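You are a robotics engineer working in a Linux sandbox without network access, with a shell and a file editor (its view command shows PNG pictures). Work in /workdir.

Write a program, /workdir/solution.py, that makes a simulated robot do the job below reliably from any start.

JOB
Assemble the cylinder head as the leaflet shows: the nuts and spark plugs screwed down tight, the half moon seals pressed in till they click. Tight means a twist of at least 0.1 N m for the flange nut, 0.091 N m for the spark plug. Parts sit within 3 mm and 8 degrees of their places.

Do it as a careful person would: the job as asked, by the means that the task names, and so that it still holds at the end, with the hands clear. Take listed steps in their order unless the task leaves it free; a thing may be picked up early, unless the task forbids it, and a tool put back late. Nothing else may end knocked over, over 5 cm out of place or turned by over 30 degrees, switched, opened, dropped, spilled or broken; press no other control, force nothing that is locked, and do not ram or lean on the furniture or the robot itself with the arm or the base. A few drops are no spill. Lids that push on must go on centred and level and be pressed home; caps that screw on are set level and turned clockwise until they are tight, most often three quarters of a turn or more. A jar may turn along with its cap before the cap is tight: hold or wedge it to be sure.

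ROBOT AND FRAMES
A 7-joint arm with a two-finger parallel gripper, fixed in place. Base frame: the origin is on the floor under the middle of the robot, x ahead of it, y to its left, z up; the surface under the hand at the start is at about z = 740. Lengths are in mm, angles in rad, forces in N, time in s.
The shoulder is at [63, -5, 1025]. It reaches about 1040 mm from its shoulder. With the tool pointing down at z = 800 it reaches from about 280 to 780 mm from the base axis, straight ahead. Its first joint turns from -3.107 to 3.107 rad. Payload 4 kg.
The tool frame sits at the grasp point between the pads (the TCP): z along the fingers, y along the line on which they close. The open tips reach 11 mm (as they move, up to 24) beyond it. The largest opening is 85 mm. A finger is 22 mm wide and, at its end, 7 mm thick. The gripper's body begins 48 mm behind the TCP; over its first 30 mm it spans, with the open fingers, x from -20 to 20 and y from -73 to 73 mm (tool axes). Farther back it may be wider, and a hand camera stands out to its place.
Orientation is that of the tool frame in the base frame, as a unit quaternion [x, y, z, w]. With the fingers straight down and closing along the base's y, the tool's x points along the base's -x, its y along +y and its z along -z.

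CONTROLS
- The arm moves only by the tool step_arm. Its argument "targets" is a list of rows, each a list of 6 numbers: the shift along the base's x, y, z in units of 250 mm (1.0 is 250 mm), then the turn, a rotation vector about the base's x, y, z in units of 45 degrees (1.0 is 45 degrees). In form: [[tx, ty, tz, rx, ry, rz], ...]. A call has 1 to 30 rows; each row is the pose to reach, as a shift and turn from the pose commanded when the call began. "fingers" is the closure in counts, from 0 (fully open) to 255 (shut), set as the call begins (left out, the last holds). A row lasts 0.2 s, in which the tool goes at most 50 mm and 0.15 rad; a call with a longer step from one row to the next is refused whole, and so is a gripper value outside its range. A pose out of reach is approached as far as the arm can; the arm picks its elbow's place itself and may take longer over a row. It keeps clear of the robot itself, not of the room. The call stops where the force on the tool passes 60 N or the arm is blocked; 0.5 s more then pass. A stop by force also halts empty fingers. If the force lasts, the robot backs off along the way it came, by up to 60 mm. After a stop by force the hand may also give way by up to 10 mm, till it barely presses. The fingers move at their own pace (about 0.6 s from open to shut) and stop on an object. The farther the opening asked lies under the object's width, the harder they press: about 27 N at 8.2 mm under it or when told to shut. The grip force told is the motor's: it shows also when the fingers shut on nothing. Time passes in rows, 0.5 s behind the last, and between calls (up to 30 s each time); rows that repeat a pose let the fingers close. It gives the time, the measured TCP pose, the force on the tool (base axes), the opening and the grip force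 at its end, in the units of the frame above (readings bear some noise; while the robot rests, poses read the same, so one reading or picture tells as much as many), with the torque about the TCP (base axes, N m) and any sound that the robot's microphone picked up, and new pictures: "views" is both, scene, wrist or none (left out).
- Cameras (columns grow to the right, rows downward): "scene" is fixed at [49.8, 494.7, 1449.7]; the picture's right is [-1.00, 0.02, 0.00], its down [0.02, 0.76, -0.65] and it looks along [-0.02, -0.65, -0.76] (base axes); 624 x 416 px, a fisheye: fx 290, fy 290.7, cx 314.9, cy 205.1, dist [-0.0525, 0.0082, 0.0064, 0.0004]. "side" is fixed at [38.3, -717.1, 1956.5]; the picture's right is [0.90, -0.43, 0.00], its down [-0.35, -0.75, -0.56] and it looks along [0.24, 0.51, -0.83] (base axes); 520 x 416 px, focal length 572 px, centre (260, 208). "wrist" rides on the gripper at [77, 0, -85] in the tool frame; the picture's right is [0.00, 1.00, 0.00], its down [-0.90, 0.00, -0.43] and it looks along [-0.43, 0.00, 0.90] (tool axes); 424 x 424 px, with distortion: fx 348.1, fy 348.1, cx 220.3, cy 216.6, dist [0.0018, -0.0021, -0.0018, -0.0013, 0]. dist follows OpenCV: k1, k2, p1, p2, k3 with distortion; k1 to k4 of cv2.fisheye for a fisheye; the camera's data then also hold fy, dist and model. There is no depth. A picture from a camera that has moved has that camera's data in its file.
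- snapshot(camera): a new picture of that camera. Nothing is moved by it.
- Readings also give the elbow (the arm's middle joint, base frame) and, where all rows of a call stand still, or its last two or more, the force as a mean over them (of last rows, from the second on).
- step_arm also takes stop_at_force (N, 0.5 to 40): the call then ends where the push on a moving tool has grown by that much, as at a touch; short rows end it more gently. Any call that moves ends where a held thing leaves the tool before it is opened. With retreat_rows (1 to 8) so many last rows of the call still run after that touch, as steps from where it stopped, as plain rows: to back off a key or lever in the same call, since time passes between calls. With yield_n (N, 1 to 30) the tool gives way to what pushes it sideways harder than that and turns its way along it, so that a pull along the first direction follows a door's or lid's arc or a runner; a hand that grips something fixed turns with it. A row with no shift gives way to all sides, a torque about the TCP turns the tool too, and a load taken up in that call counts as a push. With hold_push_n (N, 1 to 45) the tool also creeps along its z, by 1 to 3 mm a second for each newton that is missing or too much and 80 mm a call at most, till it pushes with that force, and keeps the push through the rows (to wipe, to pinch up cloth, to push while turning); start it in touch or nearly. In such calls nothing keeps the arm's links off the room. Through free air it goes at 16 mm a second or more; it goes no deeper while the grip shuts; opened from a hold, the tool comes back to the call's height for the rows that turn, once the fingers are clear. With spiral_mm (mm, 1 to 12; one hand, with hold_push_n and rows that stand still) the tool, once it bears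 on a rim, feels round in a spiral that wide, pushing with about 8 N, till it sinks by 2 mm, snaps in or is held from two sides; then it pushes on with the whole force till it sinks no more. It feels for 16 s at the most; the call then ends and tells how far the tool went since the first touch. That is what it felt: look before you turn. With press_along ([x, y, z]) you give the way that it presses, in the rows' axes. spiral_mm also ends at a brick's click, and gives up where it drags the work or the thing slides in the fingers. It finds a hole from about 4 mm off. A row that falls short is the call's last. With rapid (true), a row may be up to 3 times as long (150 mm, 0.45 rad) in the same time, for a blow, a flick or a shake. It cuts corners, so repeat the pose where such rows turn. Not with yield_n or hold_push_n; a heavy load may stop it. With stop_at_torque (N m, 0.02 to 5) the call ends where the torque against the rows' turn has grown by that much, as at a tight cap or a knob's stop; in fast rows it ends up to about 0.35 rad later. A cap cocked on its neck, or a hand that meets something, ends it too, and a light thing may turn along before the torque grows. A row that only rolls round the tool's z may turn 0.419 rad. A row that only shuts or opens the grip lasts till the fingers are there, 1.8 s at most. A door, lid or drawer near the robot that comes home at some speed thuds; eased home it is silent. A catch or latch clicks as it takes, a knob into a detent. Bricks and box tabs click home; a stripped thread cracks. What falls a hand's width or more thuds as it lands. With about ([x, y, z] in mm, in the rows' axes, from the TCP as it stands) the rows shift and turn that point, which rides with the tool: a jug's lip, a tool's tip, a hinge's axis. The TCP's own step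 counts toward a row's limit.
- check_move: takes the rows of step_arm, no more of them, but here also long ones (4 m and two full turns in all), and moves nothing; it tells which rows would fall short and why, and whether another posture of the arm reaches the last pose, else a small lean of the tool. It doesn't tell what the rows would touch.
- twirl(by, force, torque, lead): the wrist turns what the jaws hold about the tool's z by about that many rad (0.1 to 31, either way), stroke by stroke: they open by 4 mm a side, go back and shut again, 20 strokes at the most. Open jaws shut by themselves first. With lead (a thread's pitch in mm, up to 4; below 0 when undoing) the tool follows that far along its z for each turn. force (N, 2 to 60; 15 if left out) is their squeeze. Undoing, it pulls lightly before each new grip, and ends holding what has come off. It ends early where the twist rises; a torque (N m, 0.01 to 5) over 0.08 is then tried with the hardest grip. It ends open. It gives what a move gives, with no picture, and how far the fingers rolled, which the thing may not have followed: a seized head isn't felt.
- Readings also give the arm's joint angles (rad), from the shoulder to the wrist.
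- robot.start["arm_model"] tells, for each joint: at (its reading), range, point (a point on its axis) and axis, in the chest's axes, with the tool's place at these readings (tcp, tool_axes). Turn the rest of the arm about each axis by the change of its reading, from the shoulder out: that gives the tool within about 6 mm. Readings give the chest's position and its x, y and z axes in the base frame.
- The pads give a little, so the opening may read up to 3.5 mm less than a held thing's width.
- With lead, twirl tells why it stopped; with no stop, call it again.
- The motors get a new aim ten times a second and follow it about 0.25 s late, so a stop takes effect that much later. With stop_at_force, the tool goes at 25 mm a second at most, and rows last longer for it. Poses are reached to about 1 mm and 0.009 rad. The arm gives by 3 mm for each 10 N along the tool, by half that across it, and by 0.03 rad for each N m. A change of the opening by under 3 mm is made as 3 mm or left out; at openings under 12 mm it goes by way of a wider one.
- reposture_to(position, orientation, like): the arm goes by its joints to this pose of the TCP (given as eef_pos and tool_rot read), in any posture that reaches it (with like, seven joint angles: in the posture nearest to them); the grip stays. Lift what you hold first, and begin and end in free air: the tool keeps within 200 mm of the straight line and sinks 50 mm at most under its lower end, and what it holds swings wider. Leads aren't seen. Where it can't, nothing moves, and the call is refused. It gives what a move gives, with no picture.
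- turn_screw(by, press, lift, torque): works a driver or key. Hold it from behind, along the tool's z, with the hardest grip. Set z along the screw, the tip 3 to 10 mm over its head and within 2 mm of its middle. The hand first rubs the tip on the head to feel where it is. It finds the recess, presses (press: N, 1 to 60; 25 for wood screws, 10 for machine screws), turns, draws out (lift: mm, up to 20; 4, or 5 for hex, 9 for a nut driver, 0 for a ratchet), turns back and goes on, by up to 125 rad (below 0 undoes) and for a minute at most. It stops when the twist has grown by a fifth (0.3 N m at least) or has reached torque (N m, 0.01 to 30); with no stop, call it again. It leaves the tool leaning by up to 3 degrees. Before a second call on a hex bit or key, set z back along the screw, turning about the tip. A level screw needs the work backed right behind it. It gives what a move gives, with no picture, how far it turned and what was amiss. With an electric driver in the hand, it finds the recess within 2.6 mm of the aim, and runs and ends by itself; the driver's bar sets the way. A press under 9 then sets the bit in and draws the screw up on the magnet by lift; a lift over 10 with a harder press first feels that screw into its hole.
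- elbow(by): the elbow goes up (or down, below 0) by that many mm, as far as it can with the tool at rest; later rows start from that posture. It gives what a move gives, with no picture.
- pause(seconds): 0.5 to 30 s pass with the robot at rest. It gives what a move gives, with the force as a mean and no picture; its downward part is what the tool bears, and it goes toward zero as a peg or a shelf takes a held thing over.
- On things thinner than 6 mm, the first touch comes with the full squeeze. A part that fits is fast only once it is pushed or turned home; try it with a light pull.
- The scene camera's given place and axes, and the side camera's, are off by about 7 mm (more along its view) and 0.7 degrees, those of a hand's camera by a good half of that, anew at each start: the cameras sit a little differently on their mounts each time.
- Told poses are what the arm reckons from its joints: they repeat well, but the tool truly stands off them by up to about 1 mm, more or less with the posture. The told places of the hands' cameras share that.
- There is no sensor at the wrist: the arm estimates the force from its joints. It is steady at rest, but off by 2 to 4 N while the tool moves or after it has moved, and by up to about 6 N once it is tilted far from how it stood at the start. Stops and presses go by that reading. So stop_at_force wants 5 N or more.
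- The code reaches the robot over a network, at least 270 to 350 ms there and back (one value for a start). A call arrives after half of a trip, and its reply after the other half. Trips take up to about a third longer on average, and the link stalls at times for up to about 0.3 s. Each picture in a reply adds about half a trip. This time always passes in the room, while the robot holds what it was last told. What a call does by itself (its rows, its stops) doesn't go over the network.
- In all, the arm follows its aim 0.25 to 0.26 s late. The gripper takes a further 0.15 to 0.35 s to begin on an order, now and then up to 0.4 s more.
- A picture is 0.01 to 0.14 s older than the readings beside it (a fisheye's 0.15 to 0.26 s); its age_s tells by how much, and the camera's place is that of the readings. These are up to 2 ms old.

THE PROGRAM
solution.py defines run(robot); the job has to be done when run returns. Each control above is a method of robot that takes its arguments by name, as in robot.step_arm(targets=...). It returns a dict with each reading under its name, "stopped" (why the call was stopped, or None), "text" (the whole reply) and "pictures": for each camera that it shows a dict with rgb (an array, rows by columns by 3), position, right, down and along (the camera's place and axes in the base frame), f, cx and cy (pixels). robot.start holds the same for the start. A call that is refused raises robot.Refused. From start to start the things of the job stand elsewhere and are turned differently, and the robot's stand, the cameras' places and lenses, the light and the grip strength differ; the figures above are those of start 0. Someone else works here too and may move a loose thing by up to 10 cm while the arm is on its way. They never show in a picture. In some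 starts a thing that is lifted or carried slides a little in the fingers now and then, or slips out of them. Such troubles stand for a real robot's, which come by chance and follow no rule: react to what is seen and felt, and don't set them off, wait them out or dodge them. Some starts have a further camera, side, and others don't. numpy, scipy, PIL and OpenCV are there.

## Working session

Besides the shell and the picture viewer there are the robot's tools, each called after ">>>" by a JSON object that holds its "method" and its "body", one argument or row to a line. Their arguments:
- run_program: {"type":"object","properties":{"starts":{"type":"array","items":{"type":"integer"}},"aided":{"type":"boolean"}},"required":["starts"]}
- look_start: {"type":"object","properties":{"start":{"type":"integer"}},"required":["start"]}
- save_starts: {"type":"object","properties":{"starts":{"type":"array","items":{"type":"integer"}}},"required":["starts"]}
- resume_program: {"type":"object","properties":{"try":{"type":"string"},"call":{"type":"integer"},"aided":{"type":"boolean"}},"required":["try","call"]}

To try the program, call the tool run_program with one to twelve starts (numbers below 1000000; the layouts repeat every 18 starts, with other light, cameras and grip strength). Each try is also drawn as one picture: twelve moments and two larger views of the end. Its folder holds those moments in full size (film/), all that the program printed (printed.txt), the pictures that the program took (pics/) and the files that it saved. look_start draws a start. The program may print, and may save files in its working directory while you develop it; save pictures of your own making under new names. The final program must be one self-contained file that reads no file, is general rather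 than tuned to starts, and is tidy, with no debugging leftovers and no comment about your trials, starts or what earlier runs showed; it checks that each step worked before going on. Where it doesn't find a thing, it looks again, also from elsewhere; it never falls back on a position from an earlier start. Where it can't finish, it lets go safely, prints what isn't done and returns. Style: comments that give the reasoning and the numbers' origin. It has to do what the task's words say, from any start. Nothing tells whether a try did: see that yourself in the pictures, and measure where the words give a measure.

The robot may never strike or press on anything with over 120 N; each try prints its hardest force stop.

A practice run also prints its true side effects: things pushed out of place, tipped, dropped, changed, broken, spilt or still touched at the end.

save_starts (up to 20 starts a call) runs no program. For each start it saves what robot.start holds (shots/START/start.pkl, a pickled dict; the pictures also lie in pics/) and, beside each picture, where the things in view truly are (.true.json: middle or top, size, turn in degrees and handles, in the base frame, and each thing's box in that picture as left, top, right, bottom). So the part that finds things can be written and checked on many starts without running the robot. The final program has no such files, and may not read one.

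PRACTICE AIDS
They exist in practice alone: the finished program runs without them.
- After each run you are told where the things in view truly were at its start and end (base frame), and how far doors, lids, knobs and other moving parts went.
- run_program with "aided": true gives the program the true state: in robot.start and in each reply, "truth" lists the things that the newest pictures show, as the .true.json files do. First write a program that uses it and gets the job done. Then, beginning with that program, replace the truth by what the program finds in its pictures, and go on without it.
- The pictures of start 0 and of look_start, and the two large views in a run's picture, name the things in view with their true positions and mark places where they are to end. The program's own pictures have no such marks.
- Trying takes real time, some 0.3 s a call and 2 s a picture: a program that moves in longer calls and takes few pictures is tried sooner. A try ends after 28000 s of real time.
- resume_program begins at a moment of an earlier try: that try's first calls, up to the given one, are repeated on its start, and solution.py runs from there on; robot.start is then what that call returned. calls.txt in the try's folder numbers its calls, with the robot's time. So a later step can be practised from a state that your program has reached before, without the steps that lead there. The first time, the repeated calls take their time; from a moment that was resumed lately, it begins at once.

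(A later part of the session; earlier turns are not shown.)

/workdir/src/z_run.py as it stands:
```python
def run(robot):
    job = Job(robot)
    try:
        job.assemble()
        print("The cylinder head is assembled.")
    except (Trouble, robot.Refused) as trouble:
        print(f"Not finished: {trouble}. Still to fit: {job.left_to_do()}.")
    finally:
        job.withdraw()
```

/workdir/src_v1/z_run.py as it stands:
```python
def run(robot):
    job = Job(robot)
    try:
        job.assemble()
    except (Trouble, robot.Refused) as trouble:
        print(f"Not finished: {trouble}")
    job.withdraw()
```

```bash
cd /workdir && cat src/f_plan.py; cat exp/trace.py exp/drop.py dev.py lg.sh build.py ed.py
```

```text
# ---------------------------------------------------------------- planning

FAR = 40.0                      # gaps wider than this don't matter
HOVER = 45.0                    # the hand comes in along its fingers from this far back
SNUG = 1.2                      # the least room for a finger: the arm is true to about 1 mm

# jaws: the ways to pinch the part, each an axis, the width along it and a point between the pads; the first is
#       the one for fitting, with the finger tips at the height tips
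# turns: how many turns about its z leave the part the same
# entry: how far above its seat the part first meets the head
Handling = collections.namedtuple("Handling", "jaws tips turns entry")
HANDLING = {
    TAPPET: Handling([(Y, 28, Z * 0)], 3, 24, 12),
    CAMSHAFT: Handling([(X, 6, Z * 20)], 12, 2, 28),
    CAP: Handling([(Y, 68, Z * 0), (X, 18, Z * 2), (Z, 18, Y * 21)], -6, 2, STUD_TOP - RIM),
    NUT: Handling([(Y, 13, Z * 1)], -2, 6, 8.5),
    SEAL: Handling([(X, 15, Z * 1), (Y, 34.8, Z * 8.2), (Z, 17.4, Z * 0)], -2, 2, 18),
    PLUG: Handling([(Y, 10.6, Z * 10), (Z, 69, Z * 0)], -2, 12, 12.8),
}
HOLDERS = {board: Body(board.body.pieces[1:]) for board in BOARDS}

# T is the tool's pose for the grip, g the part's pose in the tool frame once it is held; the jaws stand at
# opening before and after; cost ranks the grips.
Grip = collections.namedtuple("Grip", "T g width opening cost")


def variants(shape):
    n = HANDLING[shape].turns
    return [turn(Z * 2 * np.pi * k / n) for k in range(n)]


def tool_at(tips, y, z, width):
    return pose(tips - z * tip_reach(width), np.column_stack([np.cross(y, z), y, z]))


def grips_at(part, T, width, cost, wider=0):
    """The grip with 5 mm of play on each side, and with 3 for tight places; none if the arm can't get there."""
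    cost += strain(T)
    wider = 3 if part.shape is NUT else wider        # for its flange
    return [Grip(T, inv(T) @ part.T, width, width + wider + play, cost + extra)
            for play, extra in ((10, 0), (6, 0.8)) if cost < np.inf]


def fitting_grips(part):
    """The grips along the part's own axis. The camshaft's gear can be taken anywhere round its rim."""
    handling = HANDLING[part.shape]
    axis, width, _ = handling.jaws[0]
    upright = tool_at(Z * handling.tips, axis, -Z, width)
    leans = rad(range(-180, 180, 15)) if part.shape is CAMSHAFT else [0]
    poses = [(part.T @ S @ turn(axis * lean) @ upright, lean) for S in variants(part.shape) for lean in leans]
    return [grip for T, lean in poses if T[2, 2] < -0.6 for grip in grips_at(part, T, width, 3 * abs(lean))]


def leaning_grips(part, askew=np.zeros(3)):
    """Grips on a part as it lies, with the hand leaning about the jaws' axis. A leaning pad reaches down only
    with one corner, so the part is also tried off the pad's middle. With askew (a rotation vector) the hand is
    turned by that much, and the jaws turn the part after it as they shut."""
    shape, grips = part.shape, []
    floor = shape.body.lowest(part.T) + 2.7         # over a nut's flange
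    for (axis, width, point), S in itertools.product(HANDLING[shape].jaws, variants(shape)[::1 + (shape is TAPPET)]):
        p = apply(part.T @ S, point)
        turned = Thing(shape, pose(p) @ turn(askew) @ pose(-p) @ part.T)
        y = (turned.T @ S)[:3, :3] @ axis
        if abs(y[2]) > (0.55 if HANDLING[shape].turns < 12 else 0.27):
            continue
        sides = SIDES if axis is Z else [1]         # the variants reverse the other axes
        if axis is Z and S[0, 0] < 1:
            continue
        for side, lean, shift in itertools.product(sides, rad(range(-56, 57, 8)), (-7, -4, 0, 4, 7)):
            z = rot(y * lean) @ unit(y * y[2] - Z)
            x = np.cross(y, z)
            corner = p[2] + shift * x[2] - 11 * abs(x[2]) - (width / 2 + 10) * abs(y[2])
            deepest = min(7, (corner - floor) / -z[2])
            for depth in np.arange(deepest, 0.5, -3.5):
                cost = 4 / (min(depth, 11 - abs(shift)) + 1) + lean ** 2 + 2 * abs(y[2]) + (axis is Z)
                grips += grips_at(turned, tool_at(p + shift * x + depth * z, side * y, z, width), width, cost,
                                  min(22, 2 * shape.body.radius - width) * norm(askew))
    return grips


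def clearance(things, T, width, held=None):
    """The least gap between the hand at T and the bench or the things. held is a Thing in the tool frame."""
    riders = [(fingers(min(85, round(width))), T, 0), (PALM, T, 2)]      # the palm's model is coarse
    if held:
        riders.append((held.shape.body, T @ held.T, 0))
    centres = np.array([thing.at for thing in things]).reshape(-1, 3)
    radii = np.array([thing.shape.body.radius for thing in things])
    least = FAR
    for body, A, spare in riders:
        least, back = min(least, body.lowest(A) - TABLE - spare), inv(A)
        for i in np.flatnonzero(body.gap(apply(back, centres)) - radii - spare < least):
            other, B = things[i].shape.body, back @ things[i].T
            gap = other.gap(apply(inv(B), body.points)).min()
            if gap < FAR + 20:
                least = min(least, gap - spare, body.gap(apply(B, other.points)).min() - spare)
    return least


def cheapest(options, surcharge):
    """The (cost, option) that is cheapest with its surcharge, which is slow to work out and never below 0."""
    best = np.inf, None
    for cost, option in sorted(options, key=lambda o: o[0]):
        if cost >= best[0]:
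            break
        best = min(best, (cost + surcharge(option), option), key=lambda o: o[0])
    return best


def looking(mount, target, distance, yaw, pitch):
    """The tool pose that has the target in the middle of the hand camera's picture."""
    R = heading(yaw, pitch)
    return pose(target - R @ (mount.T[:3, 3] + distance * mount.T[:3, 2]), R)


def azimuth(p):
    return np.arctan2(p[1] - SHOULDER[1], p[0] - SHOULDER[0])


class Planner:
    """Chooses views, grips and ways that the arm can reach and that touch nothing known."""

    def __init__(self, scene, mount):
        self.scene, self.mount = scene, mount
        self.taken = []             # places that turned out not to be free

    def route(self, arm, T, width, held):
        """Up, across and down, as low as is clear. Nothing overhangs, so only the way across is checked. Longer
        ways pass over the head's height wherever it is, since someone may have moved it."""
        things = self.scene.things()
        hanging = max(25, apply(held.T, held.shape.body.points)[:, 2].max()) if held else 25
        heights = [TABLE + STUD_TOP + hanging + extra for extra in (25, 60, 110, 170, 240)]
        if norm(T[:3, 3] - arm.T[:3, 3]) < 120:
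            heights[:0] = [0, max(T[2, 3], arm.T[2, 3]) + 20]
        for over in heights:
            legs = arm.legs(T, over, 30 if held else 44)
            margin = min(18, clearance(things, T, width, held) - 1) if over == 0 else 18
            if all(clearance(things, P, width, held) > margin for P in legs[1]):
                # The arm cuts a corner unless the pose there is repeated.
                return [P for leg in legs for P in leg + leg[-1:]]
        raise Trouble("there is no free way")

    def vantages(self, target, distance, width, held=None, but=(), turn_by=0.0):
        """Two tool poses from which the camera sees the target, with 40 degrees between the lines of sight if it can."""
        things = self.scene.things()
        blockers = solids(self.scene.things(but))
        P = target + box(*[(-8, 8)] * 2, [6])
        options = []
        for more, yaw, pitch in itertools.product((0, 50, 110), turn_by + rad(range(0, 360, 30)),
                                                  rad([12, 0, -15, -35, -50])):
            T = looking(self.mount, target, distance + more, yaw, pitch)
            if strain(T) < np.inf:
                options.append((strain(T) + more / 60 + 0.5 * abs(pitch), T))

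        def hindrance(T):
            eye = (T @ self.mount.T)[:3, 3]
            if clearance(things, T, width, held) < 20:
                return np.inf
            return 5 * np.any([body.hides(apply(inv(B), P), apply(inv(B), eye), 1) for body, B in blockers], 0).mean()

        _, first = cheapest(options, hindrance)
        if first is None:
            raise Trouble("there is nowhere to look from")
        sight = first[:3, :3] @ self.mount.T[:3, 2]
        _, second = cheapest([(cost + 6 * max(0, 0.7 - angle(T[:3, :3] @ self.mount.T[:3, 2], sight)), T)
                              for cost, T in options], hindrance)
        return [first, second]

    def effort(self, T, grip, but=()):
        """The cost of working the jaws at T and of the way there along the fingers; inf if that won't go."""
        things = self.scene.things(but)
        cost = max(strain(T), strain(backed(T, HOVER)), strain(shifted(T, Z * 25)))
        if cost == np.inf or any(clearance(things, T, width) < SNUG for width in (grip.opening, grip.width)):
            return np.inf
        room = min(clearance(things, backed(T, d), grip.opening) for d in (3.5, 15, 30, HOVER))
        return cost + 0.4 * max(0, 6 - room) if room > SNUG else np.inf

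    def placing(self, shape, seat, grip):
        """The cost of the best way to set a part on its seat with this grip, and the seat turned that way."""
        def tool(turned):
            return self.scene.head.T @ turned @ inv(grip.g)

        return cheapest([(0, seat @ S) for S in variants(shape)], lambda turned: self.effort(tool(turned), grip))

    def direct(self, part, seat, usable):
        """The grip with which a part can go straight to its seat, or None. A nut has to be truly in line with the
        hand, which is sure only if it stood level. A plug stands in its hole, so it can be gripped anew there."""
        tilt = angle(part.T[:3, 2], Z)
        if part.shape is NUT and tilt > 0.05:
            return None
        grips = leaning_grips(part) if part.shape is PLUG and tilt > 0.6 else fitting_grips(part)

        def surcharge(grip):
            cost = self.effort(grip.T, grip, [part])
            # Grips along the part's axis are all alike at the seat.
            return cost + self.placing(part.shape, seat, grip)[0] if cost < np.inf and grip.g[2, 2] > -0.99 else cost

        return cheapest([(grip.cost, grip) for grip in grips if usable(grip)], surcharge)[1]

    def restaging(self, part, usable):
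        """The grip for bringing a part to a better place, and more upright if it isn't; None if there is none.
        Square grips are tried first, then ever more askew ones. A nut can be taken at any turn about its axis."""
        if part.shape is CAMSHAFT:
            rounds = [fitting_grips(part)]
        else:
            spin = part.T[:3, 2] if part.shape is NUT else Z
            twists = [spin * a for a in rad([-20, -10, 10, 20] + [-30, 30] * (part.shape is NUT))]
            tilts = [rad(12) * side + twist for side in ring(Z * 0, 1, 6) for twist in (Z * rad(-15), Z * 0, Z * rad(15))]
            rounds = ([grip for askew in turns for grip in leaning_grips(part, askew)] for turns in ([Z * 0], twists, tilts))
        for grips in rounds:
            _, grip = cheapest([(grip.cost + self.laying(part.shape, grip)[0], grip) for grip in grips if usable(grip)],
                               lambda grip: self.effort(grip.T, grip, [part]))
            if grip:
                return grip
        return None

    @staticmethod
    def laying(shape, grip):
        """The best lean for letting go of a part over a flat top: its cost, the lean and the TCP's height over the top."""
        leans = rad(np.arange(-60.0, 41, 2))
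        ups = -np.column_stack([np.sin(leans), 0 * leans, np.cos(leans)])       # the vertical, in tool axes
        height = np.max([spare - (points @ ups.T).min(0) for points, spare in (
            (apply(grip.g, shape.body.points), 0), (fingers(round(grip.width)).points, 2.5), (PALM.points, 8))], 0)
        tilt = np.arccos(np.clip(ups @ grip.g[:3, 2], -1, 1))
        costs = 5 * tilt + 0.15 * (height + ups @ grip.g[:3, 3]) + leans ** 2
        i = costs.argmin()
        return costs[i], leans[i], height[i]

    def free_spots(self):
        """Flat, bare places in easy reach, well away from the bench's edge and from all things: (cost, point)."""
        scene, plan = self.scene, self.scene.plan
        cells, bare = plan.cells[::6, ::6].reshape(-1, 2), plan.bare[::6, ::6].ravel()
        P = np.c_[cells, np.full(len(cells), TABLE + 12)]
        room = np.min([HOLDERS.get(thing.shape, thing.shape.body).gap(apply(inv(thing.T), P))
                       for thing in scene.things()], 0)
        r, inside, away = norm(cells - SHOULDER[:2], axis=1), plan.inside(cells), norm(P - scene.head.at, axis=1)
        costs = (np.maximum(0, abs(r - 470) - 70) / 60 + np.maximum(0, 110 - inside) / 40
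                 + np.maximum(0, 70 - room) / 15 + 2 * (1 - bare) + (away / 300) ** 2)
        spots = []
        for i in np.flatnonzero((room > 35) & (inside > 50) & (bare > 0.55) & (r > 300) & (r < 640) & (away < 520)):
            heights = scene.supports(P[i], 38)
            if len(heights) == 1 and all(norm(cells[i] - p[:2]) > 60 for p in self.taken):
                spots.append((costs[i], np.array([*cells[i], heights[0]])))
        return sorted(spots, key=lambda spot: spot[0])[:25]

    def putting_down(self, shape, grip):
        """The tool pose in which to let go of a held part. If it won't come to stand upright, it is turned so that
        the hand can right it next by leaning sideways, where the arm has most play."""
        _, lean, height = self.laying(shape, grip)
        options = []
        for (cost, spot), yaw in itertools.product(self.free_spots(), rad(range(0, 360, 30))):
            R = heading(yaw + azimuth(spot), lean)
            T = pose(spot + Z * height - (R @ grip.g[:3, 3]) * [1, 1, 0], R)
            askew = abs(R @ grip.g[:3, 2] @ rot(Z * azimuth(spot))[:, 0])
            options.append((cost + strain(T) + 3 * askew * (R[2] @ grip.g[:3, 2] < 0.8), T))
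        things, held = self.scene.things(), Thing(shape, grip.g)
        return cheapest(options, lambda T: self.effort(T, grip) if clearance(things, shifted(T, Z * 6), grip.width, held) > 4
                        else np.inf)[1]



# ---- development tracing
import pickle as _pk, builtins as _b, traceback as _tb, time as _time, sys as _sys
np.set_printoptions(precision=2,suppress=True,linewidth=220)
_S=dict(n=0,job=None,clock=0,truth={})
_STD=('clock','eef_pos','tool_rot','ft_force','ft_torque','grip_width','gripper_force','joint angles','elbow',"joints allow a turn about the tool's z of",'chest position','chest axes')
_NAMES={'bucket tappet':TAPPET,'cam bearing cap':CAP,'camshaft':CAMSHAFT,'flange nut':NUT,'half moon seal':SEAL,'spark plug':PLUG,'cylinder head':HEAD}
def _log(*a):
    with open('log.txt','a') as f: _b.print(*a,file=f)
def print(*a):
    _log('!!',*a); _b.print(f"{_S['clock']:.0f}s #{_S['n']}",*a)
def _show(T): return np.r_[T[:3,3],np.degrees(Rotation.from_matrix(T[:3,:3]).as_euler('xyz'))].round(1)
def _true(shape,p):
    L=[t for t in _S.get('last',[]) if _NAMES.get(t['name']) is shape]
    if not L: return ''
    t=min(L,key=lambda t:norm(t['centre']-p)); return f"TRUE d={(np.array(t['centre'])-p).round(1)} yaw {t['yaw']} tilt {t['tilt']}"
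class _Proxy:
    def __init__(s,r): s.r=r; s.start=r.start; s.Refused=r.Refused
    def __getattr__(s,name):
        def call(**k):
            rep=getattr(s.r,name)(**k); _S['n']+=1; _S['clock']=rep['clock']; j=_S['job']
            f=_sys._getframe(1); who=[]
            while f:
                if f.f_code.co_name not in('follow','drive','feel','slide','call','wrapped','run','assemble','install','<listcomp>','_run','<module>') and 'self' in f.f_locals and isinstance(f.f_locals['self'],Job): who.append(f.f_code.co_name)
                f=f.f_back
            extra=[l.split('; the commanded')[0] for l in rep['text'].split('\n') if l.split(':')[0] not in _STD and 'picture' not in l]
            T=pose(rep['eef_pos'],Rotation.from_quat(rep['tool_rot']).as_matrix()); tip=T[:3,3]+tip_reach(rep['grip_width'])*T[:3,2]
            H=j.scene.head.T if j and j.scene else np.eye(4)
            _log(f"#{_S['n']} {rep['clock']:.0f}s {'<'.join(who[:3])} {name if name!='step_arm' else len(k['targets'])}",{a:b for a,b in k.items() if a not in('targets','views')} or '',apply(inv(H),tip).round(1),'F',(rep['ft_force']@H[:3,:3]).round(1),'w',rep['grip_width'],'PIC' if rep.get('pictures') else '',*[e[:230] for e in extra])
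            if rep.get('pictures'):
                _S['last']=rep.get('truth',[])
                _pk.dump(dict(rep,tag='<'.join(who[:3]),n=_S['n'],mount=j.mount.T,wood=j.mount.wood,held=j.held and (j.held.shape.name,j.held.T),things=[(t.shape.name,t.T,t.merit) for t in j.scene.things()] if j.scene else []),open(f"v{_S['n']:04d}.pkl",'wb'))
            return rep
        return call
def _wrap(cls,name,after):
    f=getattr(cls,name)
    def wrapped(self,*a,**k):
        t=_time.process_time(); r=f(self,*a,**k); _log(f'   {name} ({_time.process_time()-t:.1f}s cpu):',*after(self,a,r)); return r
    setattr(cls,name,wrapped)
def _thing(t): return f'{t.shape.name} {_show(t.T)} m{t.merit:.2f} {_true(t.shape,t.at)}' if t else 'None'
_wrap(Job,'survey',lambda s,a,r:[_show(inv(s.mount.told)@s.mount.T)]+['\n      '+_thing(t) for t in s.scene.things()]+[_pk.dump((s.scene.plan.edges,s.scene.plan.bare),open('plan.pkl','wb')) or ''])
_wrap(Scene,'review',lambda s,a,r:['was',_thing(a[1]),'\n       now',_thing(r)])
_wrap(Scene,'scan',lambda s,a,r:[_thing(t) for t in r])
_wrap(Planner,'direct',lambda s,a,r:[r and (_show(r.g),r.opening)])
_wrap(Planner,'restaging',lambda s,a,r:[r and (_show(r.g),r.opening,r.cost,np.array(s.laying(a[0].shape,r)))])
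_wrap(Planner,'putting_down',lambda s,a,r:[r is not None and _show(r)])
_wrap(Job,'in_hand',lambda s,a,r:[_show(pose(r.at-s.held.at,r.T[:3,:3]@s.held.T[:3,:3].T)),f'm{r.merit:.2f}',_true(r.shape,apply(s.arm.T,s.held.at))])
_wrap(Job,'measure_head',lambda s,a,r:[_show(s.scene.head.T),_true(HEAD,apply(s.scene.head.T,[0,-23.5,62.5]))])
_wrap(Scene,'seek',lambda s,a,r:[_thing(r)])
_wrap(Scene,'mark_change',lambda s,a,r:[_thing(r)])
_wrap(Job,'examine',lambda s,a,r:[a[0].name,r is not None and _show(inv(a[1])@r),_true(a[0],apply(s.scene.head.T,a[1][:3,3]))])
_Fit=Fit.__init__
def _fit(self,shape,T,views,*a,**k):
    _Fit(self,shape,T,views,*a,**k); who=_sys._getframe(1).f_code.co_name
    if who in _LOUD: _log(f'      fit {who} {shape.name} n{len(views)} d={_show(inv(T)@self.T)} m{self.match:.2f} seen{self.seen}')
_wrap(Scene,'puzzle_out',lambda s,a,r:[a[2],_thing(r)])
_LOUD=('reach_for','fit_head','survey')
Fit.__init__=_fit
_init=Job.__init__
def _jinit(self,robot): _S['job']=self; _init(self,robot)
Job.__init__=_jinit
_run=run
def run(robot):
    try: _run(_Proxy(robot))
    except Exception: print(_tb.format_exc()[-900:])
    print('end')
# ---- development: let go of parts on purpose, to practise the recovery
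import random as _r
DROP=dict(p=0.5,head=0.5,kinds=None,most=1)
_carry=Job.carry_to; _D={}
def _carry_drop(self,seat):
    sh=self.held.shape; key=(sh.name,tuple(seat[:3,3].round()))
    if 'seed' not in _D: _D['seed']=1; _r.seed(int(self.scene.head.at[0]*1000))
    if _D.get(key,0)<DROP['most'] and (DROP['kinds'] is None or sh.name in DROP['kinds']):
        _D[key]=_D.get(key,0)+1
        if _r.random()<(1 if sh is CAMSHAFT else DROP['p']):
            _,turned=self.planner.placing(sh,seat,self.grip)
            T=shifted(self.scene.head.T@turned@inv(self.held.T),Z*(STUD_TOP+20-sh.body.lowest(seat)))
            path=self.planner.route(self.arm,T,self.arm.width,self.held)
            on=[HEAD.body.gap(apply(inv(self.scene.head.T),[[*(P@self.held.T)[:2,3],TABLE+20]]))[0]<0 for P in path]
            want=_r.random()<DROP['head']
            ks=[k for k in range(1,len(path)-3) if on[k]==want and (want or k<16)] or [1]
            k=_r.choice(ks)
            self.drive(path[:k]); held=self.held; self.held=None
            self.arm.follow(path[k:k+3],fingers=counts(self.grip.opening+10))
            self.lost=Thing(sh,self.arm.T@held.T)
            raise Trouble(f"DROPPED {sh.name} {'over head' if want else ''} from {self.lost.at.round()}")
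    return _carry(self,seat)
Job.carry_to=_carry_drop
import pickle,glob,time
from lib import *
from viz import sheet,views as raw
np.set_printoptions(precision=2,suppress=True,linewidth=200)
def runname(s): return f'006_start{s}' if s<9 else f'007_start{s}'
def toolof(v): return pose(v['eef_pos'],Rotation.from_quat(v['tool_rot']).as_matrix())
def load(run):
    R=[v for v in raw(run) if v.get('pictures')]
    m=Mount(toolof(R[0]),R[0]['pictures']['wrist'])
    return R,[View(v['pictures']['wrist'],toolof(v),v['grip_width'],m) for v in R]
def truths(s):
    out={}
    for f in glob.glob(f'/workdir/shots/{s}/pics/*.true.json'):
        import json; j=json.load(open(f))
        for t in (j if isinstance(j,list) else j['things']): out[(t['name'],tuple(t['centre']))]=t
    return list(out.values())
def headpose(t): return pose([*t['centre'][:2],740],rot(Z*rad(t['yaw'])))@pose([0,23.5,0])
def draw(view,things,z=2,crop=None,at=None,blockers=()):
    im=view.rgb; o=np.zeros(2)
    if crop:
        c=np.clip(view.project(things[0][1][:3,3] if at is None else at).astype(int),crop,424-crop); im=im[c[1]-crop:c[1]+crop,c[0]-crop:c[0]+crop]; o=c-crop
    im=cv2.resize(im,None,fx=z,fy=z,interpolation=cv2.INTER_CUBIC)
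    for k,(sh,T) in enumerate(things):
        for u in view.outline(sh,T,blockers)[1]-o: cv2.circle(im,tuple(np.round(((u+.5)*z-.5)*16).astype(int)),13,[(255,0,0),(0,255,0),(0,128,255)][k%3],-1,cv2.LINE_AA,4)
    return im
def show(T): return np.r_[T[:3,3],np.degrees(Rotation.from_matrix(T[:3,:3]).as_euler('xyz'))]
NAMES={'bucket tappet':TAPPET,'cam bearing cap':CAP,'camshaft':CAMSHAFT,'flange nut':NUT,'half moon seal':SEAL,'spark plug':PLUG}
def survey(s):
    m,H,tr=pickle.load(open('tmp/cal.pkl','rb'))[s]; R,V=load(runname(s)); V[0].mount.T=m
    return V,H,tr
SH={s.name:s for s in (HEAD,LEAFLET,PLUG_BOARD,CAM_BOARD,*NAMES.values())}
def rec(run,n,m=None):
    """a traced picture: (reply, view)"""
    r=pickle.load(open(f'/workdir/runs/{run}/v{n:04d}.pkl','rb'))
    if m is None:
        m=Mount(toolof(r),r['pictures']['wrist']); m.T=r['mount']; m.wood=r['wood']
        if np.ndim(m.wood)==0: m.learn_wood([View(q['pictures']['wrist'],toolof(q),85,m) for q in [pickle.load(open(f'/workdir/runs/{run}/v{k:04d}.pkl','rb')) for k in numbers(run)[:6]]])
    return r,View(r['pictures']['wrist'],toolof(r),r['grip_width'],m)
def numbers(run): return sorted(int(f[-8:-4]) for f in glob.glob(f'/workdir/runs/{run}/v[0-9][0-9][0-9][0-9].pkl'))
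def things(r): return [Thing(SH[n],T,k) for n,T,k in r['things']]
def trueof(r,shape,p):
    L=[t for t in r.get('truth',[]) if NAMES.get(t['name']) is shape]
    return min(L,key=lambda t:norm(t['centre']-p)) if L else None
def replay(run,n):
    """the scene as the program knew it at picture n: (reply, view, scene, planner)"""
    r,v=rec(run,n); th=things(r)
    p=Plan.__new__(Plan); p.views=[]; p.cells=np.moveaxis(np.indices(p.SIZE),0,-1)*p.CELL+p.CORNER
    p.edges,p.__dict__['bare']=pickle.load(open(f'/workdir/runs/{run}/plan.pkl','rb'))
    sc=Scene(p,th[0]); k=1
    while k<len(th) and k<=len(STEPS) and th[k].shape is STEPS[k-1][0] and norm(apply(th[0].T,STEPS[k-1][1][:3,3])-th[k].at)<4: sc.fitted.append(STEPS[k-1]); k+=1
    sc.furniture=[t for t in th[k:] if t.shape in (LEAFLET,*BOARDS)]; sc.loose=[t for t in th[k:] if t not in sc.furniture]
    return r,v,sc,Planner(sc,v.mount)
#!/bin/bash
# lg.sh run first last : compact log between two call numbers
awk -v a=$2 -v b=$3 '/^#[0-9]+ /{n=substr($1,2)+0} n>=a&&n<=b' /workdir/runs/$1/log.txt | sed 's/  */ /g; s/stop_at_force/sf/; s/stopped in row [0-9]*: //; s/the force on the tool changed by as much as was asked/TOUCH/; s/ mean force.*\]$//; s/ ([0-9.]*s cpu)//; s/\[ /[/g; s/ \]/]/g; s/<fetch//; s/{.fingers.: 0} //' | grep -v "^ scan: *$" | cut -c1-${4:-190}
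import sys,glob
lib=''.join(open(f).read() for f in sorted(glob.glob('/workdir/src/[a-y]_*.py')))
open('/workdir/lib.py','w').write(lib)
open('/workdir/solution.py','w').write(lib+open('/workdir/src/z_run.py').read()+''.join(open(f).read() for f in sys.argv[1:]))
def sub(f,a,b):
    f='/workdir/'+f; s=open(f).read(); assert s.count(a)==1,(f,a[:60],s.count(a)); open(f,'w').write(s.replace(a,b))
def cut(f,a,z,b):
    """replace from the start of a up to (not including) z"""
    f='/workdir/'+f; s=open(f).read(); assert s.count(a)==1,(f,a[:60],s.count(a)); i=s.index(a); j=s.index(z,i+1) if z else len(s); open(f,'w').write(s[:i]+b+s[j:])
```

```bash
cd /workdir && python build.py exp/trace.py && python -c "import ast;ast.parse(open('solution.py').read())"
```

```text
(no output)
```

>>> {"method": "run_program", "body": {
  "starts": [1,2,4,6,16,7],
  "aided": true
}}

```text
start 1: the program ran to its end; ended at 1416 s after 266 calls; force stops 0; side effects: none; picture: runs/014_start1/film.png
truly, at the start (base frame, mm): cylinder head middle [542.0, -174.0, 803.0], turned -71.0 degrees; bucket tappet middle [534.0, 120.0, 761.0], turned -21.0 degrees; bucket tappet middle [515.0, 75.0, 761.0], turned -90.0 degrees; bucket tappet middle [580.0, 145.0, 761.0], turned -90.0 degrees; bucket tappet middle [580.0, 75.0, 761.0], turned -90.0 degrees; camshaft middle [550.0, -435.0, 781.0], turned 0.0 degrees; cam bearing cap middle [426.0, -555.0, 758.0], turned 161.0 degrees; cam bearing cap middle [693.0, -523.0, 756.0], turned -47.0 degrees; flange nut middle [590.0, -529.0, 754.0], turned 135.0 degrees; flange nut middle [386.0, -341.0, 745.0], turned -3.0 degrees; flange nut middle [470.0, -601.0, 747.0], turned -14.0 degrees; flange nut middle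 [505.0, -663.0, 745.0], turned -143.0 degrees; spark plug middle [440.0, 145.0, 782.0], turned -90.0 degrees; spark plug middle [440.0, 75.0, 782.0], turned -90.0 degrees; half moon seal middle [382.0, 57.0, 749.0], turned 11.0 degrees; half moon seal middle [634.0, 98.0, 758.0], turned 31.0 degrees
truly, at the end (base frame, mm): cylinder head middle [542.0, -174.0, 803.0], turned -71.0 degrees; bucket tappet middle [598.0, -263.0, 813.0], turned -103.0 degrees; bucket tappet middle [532.0, -68.0, 813.0], turned 175.0 degrees; bucket tappet middle [550.0, -121.0, 813.0], turned -178.0 degrees; bucket tappet middle [580.0, -211.0, 813.0], turned -175.0 degrees; camshaft middle [565.0, -165.0, 838.0], turned 109.0 degrees; cam bearing cap middle [589.0, -237.0, 847.0], turned 109.0 degrees; cam bearing cap middle [541.0, -95.0, 847.0], turned 109.0 degrees; flange nut middle [565.0, -245.0, 862.0], turned 128.0 degrees; flange nut middle [514.0, -84.0, 823.0], turned 154.0 degrees; flange nut middle [470.0, -601.0, 747.0], turned -14.0 degrees; flange nut middle [565.0, -87.0, 862.0], turned -173.0 degrees; spark plug middle [440.0, 145.0, 782.0], turned -90.0 degrees; spark plug middle [440.0, 75.0, 782.0], turned -90.0 degrees; half moon seal middle [382.0, 57.0, 749.0], turned 11.0 degrees; half moon seal middle [634.0, 98.0, 758.0], turned 31.0 degrees
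450s #133 The flange nut is not home yet.
454s #134 Trying again: the flange nut is no longer where it was.
462s #137 The flange nut is not home yet.
466s #138 Trying again: the flange nut is no longer where it was.
474s #141 The flange nut is not home yet.
553s #147 The flange nut is not home yet.
633s #153 The flange nut is not home yet.
1199s #226 Trying again: a flange nut lies where the hand can't get at it.
1217s #229 Trying again: a flange nut lies where the hand can't get at it.
1234s #232 Trying again: a flange nut lies where the hand can't get at it.
1252s #235 Trying again: a flange nut lies where the hand can't get at it.
1272s #239 Trying again: a flange nut lies where the hand can't get at it.
1288s #242 Trying again: a flange nut lies where the hand can't get at it.
1302s #246 Trying again: a flange nut lies where the hand can't get at it.
1316s #249 Trying again: a flange nut lies where the hand can't get at it.
1330s #252 Trying again: a flange nut lies where the hand can't get at it.
1351s #256 Trying again: a flange nut lies where the hand can't get at it.
1378s #260 Trying again: a flange nut lies where the hand can't get at it.
1404s #264 Trying again: a flange nut lies where the hand can't get at it.
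1413s #265 Not finished: the flange nut could not be fitted. Still to fit: 1 x flange nut, 2 x half moon seal, 2 x spark plug.
1415s #266 end

start 2: the program ran to its end; ended at 1692 s after 268 calls; force stops 0; side effects: none; picture: runs/014_start2/film.png
truly, at the start (base frame, mm): cylinder head middle [470.0, 350.0, 803.0], turned -83.0 degrees; bucket tappet middle [227.0, 559.0, 761.0], turned 41.0 degrees; bucket tappet middle [276.0, 523.0, 761.0], turned -45.0 degrees; bucket tappet middle [272.0, 619.0, 761.0], turned -45.0 degrees; bucket tappet middle [322.0, 569.0, 761.0], turned -45.0 degrees; camshaft middle [661.0, 187.0, 781.0], turned 45.0 degrees; cam bearing cap middle [738.0, -53.0, 749.0], turned 104.0 degrees; cam bearing cap middle [728.0, 46.0, 758.0], turned -73.0 degrees; flange nut middle [682.0, 119.0, 754.0], turned 134.0 degrees; flange nut middle [597.0, 13.0, 745.0], turned -170.0 degrees; flange nut middle [754.0, 204.0, 754.0], turned -124.0 degrees; flange nut middle [797.0, 3.0, 745.0], turned 76.0 degrees; spark plug middle [173.0, 520.0, 782.0], turned -45.0 degrees; spark plug middle [223.0, 470.0, 782.0], turned -45.0 degrees; half moon seal middle [169.0, 650.0, 749.0], turned 151.0 degrees; half moon seal middle [356.0, 741.0, 749.0], turned 175.0 degrees
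truly, at the end (base frame, mm): cylinder head middle [470.0, 350.0, 803.0], turned -83.0 degrees; bucket tappet middle [489.0, 399.0, 813.0], turned 69.0 degrees; bucket tappet middle [499.0, 306.0, 813.0], turned -10.0 degrees; bucket tappet middle [505.0, 250.0, 813.0], turned -12.0 degrees; bucket tappet middle [482.0, 455.0, 813.0], turned -13.0 degrees; camshaft middle [494.0, 353.0, 838.0], turned 97.0 degrees; cam bearing cap middle [503.0, 278.0, 847.0], turned -83.0 degrees; cam bearing cap middle [485.0, 426.0, 847.0], turned 97.0 degrees; flange nut middle [527.0, 281.0, 862.0], turned 173.0 degrees; flange nut middle [478.0, 275.0, 862.0], turned 176.0 degrees; flange nut middle [460.0, 424.0, 862.0], turned -63.0 degrees; flange nut middle [510.0, 430.0, 862.0], turned 175.0 degrees; spark plug middle [415.0, 283.0, 827.0], turned -76.0 degrees; spark plug middle [401.0, 402.0, 827.0], turned -79.0 degrees; half moon seal middle [476.0, 502.0, 830.0], turned 97.0 degrees; half moon seal middle [511.0, 202.0, 830.0], turned 97.0 degrees
1689s #267 The cylinder head is assembled.
1692s #268 end

start 4: the program ran to its end; ended at 981 s after 177 calls; force stops 0; side effects: none; picture: runs/014_start4/film.png
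truly, at the start (base frame, mm): cylinder head middle [410.0, -382.0, 803.0], turned 64.0 degrees; bucket tappet middle [600.0, -146.0, 761.0], turned -71.0 degrees; bucket tappet middle [555.0, -161.0, 761.0], turned -141.0 degrees; bucket tappet middle [647.0, -193.0, 761.0], turned 86.0 degrees; bucket tappet middle [595.0, -212.0, 761.0], turned -141.0 degrees; camshaft middle [223.0, -555.0, 781.0], turned -45.0 degrees; cam bearing cap middle [131.0, -407.0, 749.0], turned 161.0 degrees; cam bearing cap middle [-33.0, -604.0, 749.0], turned -147.0 degrees; flange nut middle [129.0, -607.0, 754.0], turned -30.0 degrees; flange nut middle [257.0, -687.0, 754.0], turned -1.0 degrees; flange nut middle [245.0, -790.0, 745.0], turned 83.0 degrees; flange nut middle [40.0, -709.0, 745.0], turned 69.0 degrees; spark plug middle [562.0, -59.0, 782.0], turned -141.0 degrees; spark plug middle [508.0, -103.0, 782.0], turned -141.0 degrees; half moon seal middle [458.0, -79.0, 749.0], turned -139.0 degrees; half moon seal middle [750.0, -193.0, 750.0], turned 153.0 degrees
truly, at the end (base frame, mm): cylinder head middle [410.0, -382.0, 803.0], turned 64.0 degrees; bucket tappet middle [434.0, -279.0, 813.0], turned -172.0 degrees; bucket tappet middle [343.0, -464.0, 813.0], turned 122.0 degrees; bucket tappet middle [409.0, -330.0, 813.0], turned -7.0 degrees; bucket tappet middle [368.0, -414.0, 813.0], turned 131.0 degrees; camshaft middle [388.0, -373.0, 838.0], turned 64.0 degrees; cam bearing cap middle [355.0, -439.0, 847.0], turned 64.0 degrees; cam bearing cap middle [-33.0, -604.0, 749.0], turned -147.0 degrees; flange nut middle [129.0, -607.0, 754.0], turned -30.0 degrees; flange nut middle [257.0, -687.0, 754.0], turned -1.0 degrees; flange nut middle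 [245.0, -790.0, 745.0], turned 83.0 degrees; flange nut middle [40.0, -709.0, 745.0], turned 69.0 degrees; spark plug middle [562.0, -59.0, 782.0], turned -141.0 degrees; spark plug middle [508.0, -103.0, 782.0], turned -141.0 degrees; half moon seal middle [458.0, -79.0, 749.0], turned -139.0 degrees; half moon seal middle [750.0, -193.0, 750.0], turned 153.0 degrees
538s #138 Trying again: the jaws did not shut on the bearing cap as they should.
547s #141 Trying again: a bearing cap lies where the hand can't get at it.
585s #144 Trying again: a bearing cap lies where the hand can't get at it.
622s #147 Trying again: a bearing cap lies where the hand can't get at it.
666s #151 Trying again: a bearing cap lies where the hand can't get at it.
706s #154 Trying again: a bearing cap lies where the hand can't get at it.
748s #158 Trying again: a bearing cap lies where the hand can't get at it.
785s #161 Trying again: a bearing cap lies where the hand can't get at it.
825s #165 Trying again: a bearing cap lies where the hand can't get at it.
864s #168 Trying again: a bearing cap lies where the hand can't get at it.
903s #171 Trying again: a bearing cap lies where the hand can't get at it.
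948s #175 Trying again: a bearing cap lies where the hand can't get at it.
979s #176 Not finished: the bearing cap could not be fitted. Still to fit: 1 x bearing cap, 4 x flange nut, 2 x half moon seal, 2 x spark plug.
981s #177 end

start 6: the program ran to its end; ended at 1971 s after 329 calls; force stops 0; side effects: none; picture: runs/014_start6/film.png
truly, at the start (base frame, mm): cylinder head middle [486.0, 321.0, 803.0], turned -45.0 degrees; bucket tappet middle [191.0, 537.0, 761.0], turned -45.0 degrees; bucket tappet middle [221.0, 504.0, 761.0], turned -145.0 degrees; bucket tappet middle [237.0, 583.0, 761.0], turned -45.0 degrees; bucket tappet middle [278.0, 548.0, 761.0], turned 56.0 degrees; camshaft middle [626.0, 152.0, 781.0], turned 45.0 degrees; cam bearing cap middle [837.0, 119.0, 754.0], turned -126.0 degrees; cam bearing cap middle [791.0, 160.0, 758.0], turned 137.0 degrees; flange nut middle [629.0, 82.0, 754.0], turned -54.0 degrees; flange nut middle [599.0, -56.0, 745.0], turned -34.0 degrees; flange nut middle [469.0, 55.0, 745.0], turned -19.0 degrees; flange nut middle [752.0, 81.0, 754.0], turned -2.0 degrees; spark plug middle [138.0, 484.0, 782.0], turned -45.0 degrees; spark plug middle [187.0, 435.0, 782.0], turned -45.0 degrees; half moon seal middle [338.0, 717.0, 749.0], turned 164.0 degrees; half moon seal middle [150.0, 383.0, 749.0], turned 64.0 degrees
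truly, at the end (base frame, mm): cylinder head middle [486.0, 321.0, 803.0], turned -45.0 degrees; bucket tappet middle [575.0, 264.0, 813.0], turned -158.0 degrees; bucket tappet middle [431.0, 411.0, 813.0], turned -102.0 degrees; bucket tappet middle [470.0, 371.0, 813.0], turned -161.0 degrees; bucket tappet middle [536.0, 304.0, 813.0], turned -44.0 degrees; camshaft middle [503.0, 338.0, 838.0], turned 135.0 degrees; cam bearing cap middle [451.0, 391.0, 847.0], turned 135.0 degrees; cam bearing cap middle [556.0, 285.0, 847.0], turned 135.0 degrees; flange nut middle [468.0, 408.0, 862.0], turned 117.0 degrees; flange nut middle [574.0, 302.0, 862.0], turned -87.0 degrees; flange nut middle [538.0, 267.0, 862.0], turned -26.0 degrees; flange nut middle [433.0, 373.0, 862.0], turned -111.0 degrees; spark plug middle [400.0, 320.0, 827.0], turned -69.0 degrees; spark plug middle [484.0, 234.0, 827.0], turned -93.0 degrees; half moon seal middle [397.0, 445.0, 830.0], turned 135.0 degrees; half moon seal middle [609.0, 230.0, 830.0], turned -45.0 degrees
181s #43 Trying again: a tappet lies where the hand can't get at it.
298s #72 Trying again: the cylinder head could not be measured.
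563s #159 Trying again: the bearing cap is no longer where it was.
1018s #208 The flange nut is not home yet.
1969s #328 The cylinder head is assembled.
1971s #329 end

start 16: the program did not end by itself; ended at 510 s after 147 calls; force stops 0; side effects: none; picture: runs/014_start16/film.png
truly, at the start (base frame, mm): cylinder head middle [512.0, 277.0, 803.0], turned -44.0 degrees; bucket tappet middle [226.0, 502.0, 761.0], turned -45.0 degrees; bucket tappet middle [276.0, 453.0, 761.0], turned -45.0 degrees; bucket tappet middle [301.0, 538.0, 761.0], turned -141.0 degrees; bucket tappet middle [322.0, 499.0, 761.0], turned -45.0 degrees; camshaft middle [661.0, 117.0, 781.0], turned 45.0 degrees; cam bearing cap middle [438.0, 132.0, 749.0], turned 95.0 degrees; cam bearing cap middle [905.0, 172.0, 749.0], turned 136.0 degrees; flange nut middle [725.0, 65.0, 754.0], turned -153.0 degrees; flange nut middle [553.0, -29.0, 745.0], turned 12.0 degrees; flange nut middle [785.0, -39.0, 745.0], turned 55.0 degrees; spark plug middle [173.0, 449.0, 782.0], turned -45.0 degrees; spark plug middle [223.0, 400.0, 782.0], turned -45.0 degrees; half moon seal middle [204.0, 578.0, 749.0], turned 145.0 degrees; half moon seal middle [185.0, 344.0, 749.0], turned 4.0 degrees; camshaft board middle [700.0, 78.0, 760.0], turned -45.0 degrees
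truly, at the end (base frame, mm): cylinder head middle [512.0, 277.0, 803.0], turned -44.0 degrees; bucket tappet middle [563.0, 262.0, 813.0], turned -167.0 degrees; bucket tappet middle [454.0, 366.0, 813.0], turned -148.0 degrees; bucket tappet middle [494.0, 327.0, 813.0], turned 92.0 degrees; bucket tappet middle [602.0, 223.0, 813.0], turned -147.0 degrees; camshaft middle [528.0, 295.0, 838.0], turned 136.0 degrees; cam bearing cap middle [583.0, 243.0, 847.0], turned -44.0 degrees; cam bearing cap middle [475.0, 346.0, 847.0], turned -44.0 degrees; flange nut middle [707.0, 135.0, 754.0], turned -158.0 degrees; flange nut middle [553.0, -29.0, 745.0], turned 12.0 degrees; flange nut middle [785.0, -39.0, 745.0], turned 55.0 degrees; spark plug middle [173.0, 449.0, 782.0], turned -45.0 degrees; spark plug middle [223.0, 400.0, 782.0], turned -45.0 degrees; half moon seal middle [204.0, 578.0, 749.0], turned 145.0 degrees; half moon seal middle [185.0, 344.0, 749.0], turned 4.0 degrees; camshaft board middle [700.0, 78.0, 760.0], turned -45.0 degrees
354s #101 Trying again: the bearing cap slipped out of the jaws.
472s #136 Trying again: the jaws did not shut on the flange nut as they should.

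start 7: the program ran to its end; ended at 9055 s after 1872 calls; force stops 0; side effects: none; picture: runs/014_start7/film.png
truly, at the start (base frame, mm): cylinder head middle [441.0, -119.0, 803.0], turned 97.0 degrees; bucket tappet middle [416.0, 196.0, 761.0], turned -89.0 degrees; bucket tappet middle [402.0, 138.0, 761.0], turned -171.0 degrees; bucket tappet middle [481.0, 196.0, 761.0], turned -89.0 degrees; bucket tappet middle [481.0, 126.0, 761.0], turned -89.0 degrees; camshaft middle [450.0, -385.0, 781.0], turned 0.0 degrees; cam bearing cap middle [588.0, -519.0, 758.0], turned 33.0 degrees; cam bearing cap middle [467.0, -583.0, 749.0], turned 63.0 degrees; flange nut middle [433.0, -456.0, 754.0], turned -77.0 degrees; flange nut middle [390.0, -630.0, 745.0], turned -159.0 degrees; flange nut middle [302.0, -582.0, 745.0], turned -156.0 degrees; flange nut middle [461.0, -497.0, 754.0], turned 140.0 degrees; spark plug middle [341.0, 195.0, 782.0], turned -89.0 degrees; spark plug middle [341.0, 125.0, 782.0], turned -89.0 degrees; half moon seal middle [601.0, 254.0, 749.0], turned -164.0 degrees; half moon seal middle [604.0, 112.0, 749.0], turned 33.0 degrees
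truly, at the end (base frame, mm): cylinder head middle [441.0, -119.0, 803.0], turned 97.0 degrees; bucket tappet middle [405.0, -19.0, 813.0], turned -137.0 degrees; bucket tappet middle [429.0, -224.0, 813.0], turned 80.0 degrees; bucket tappet middle [423.0, -168.0, 813.0], turned 157.0 degrees; bucket tappet middle [411.0, -75.0, 813.0], turned -179.0 degrees; camshaft middle [417.0, -122.0, 838.0], turned 97.0 degrees; cam bearing cap middle [425.0, -196.0, 847.0], turned -83.0 degrees; cam bearing cap middle [408.0, -47.0, 847.0], turned 96.0 degrees; flange nut middle [383.0, -50.0, 862.0], turned -65.0 degrees; flange nut middle [451.0, -193.0, 862.0], turned -123.0 degrees; flange nut middle [401.0, -199.0, 862.0], turned -125.0 degrees; flange nut middle [433.0, -44.0, 862.0], turned 176.0 degrees; spark plug middle [495.0, -52.0, 827.0], turned -103.0 degrees; spark plug middle [509.0, -171.0, 827.0], turned -136.0 degrees; half moon seal middle [435.0, -271.0, 830.0], turned 97.0 degrees; half moon seal middle [399.0, 29.0, 830.0], turned -83.0 degrees
132s #31 Trying again: the tappet is no longer where it was.
572s #127 Trying again: no tappet is to be found.
1060s #226 Trying again: no tappet is to be found.
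1530s #329 Trying again: no tappet is to be found.
1982s #432 Trying again: no tappet is to be found.
2441s #533 Trying again: no tappet is to be found.
2588s #568 Trying again: a tappet lies where the hand can't get at it.
3072s #675 Trying again: no tappet is to be found.
3522s #775 Trying again: no tappet is to be found.
4010s #878 Trying again: no tappet is to be found.
4497s #984 Trying again: no tappet is to be found.
4969s #1089 Trying again: no tappet is to be found.
5415s #1189 Trying again: no tappet is to be found.
5866s #1290 Trying again: no tappet is to be found.
6346s #1394 Trying again: no tappet is to be found.
6828s #1497 Trying again: no tappet is to be found.
7275s #1599 Trying again: no tappet is to be found.
7355s #1618 Trying again: a tappet lies where the hand can't get at it.
7466s #1642 Trying again: a tappet lies where the hand can't get at it.
8629s #1804 Trying again: the jaws did not shut on the half moon seal as they should.
8659s #1812 Trying again: the jaws did not shut on the half moon seal as they should.
9052s #1871 The cylinder head is assembled.
9054s #1872 end
```

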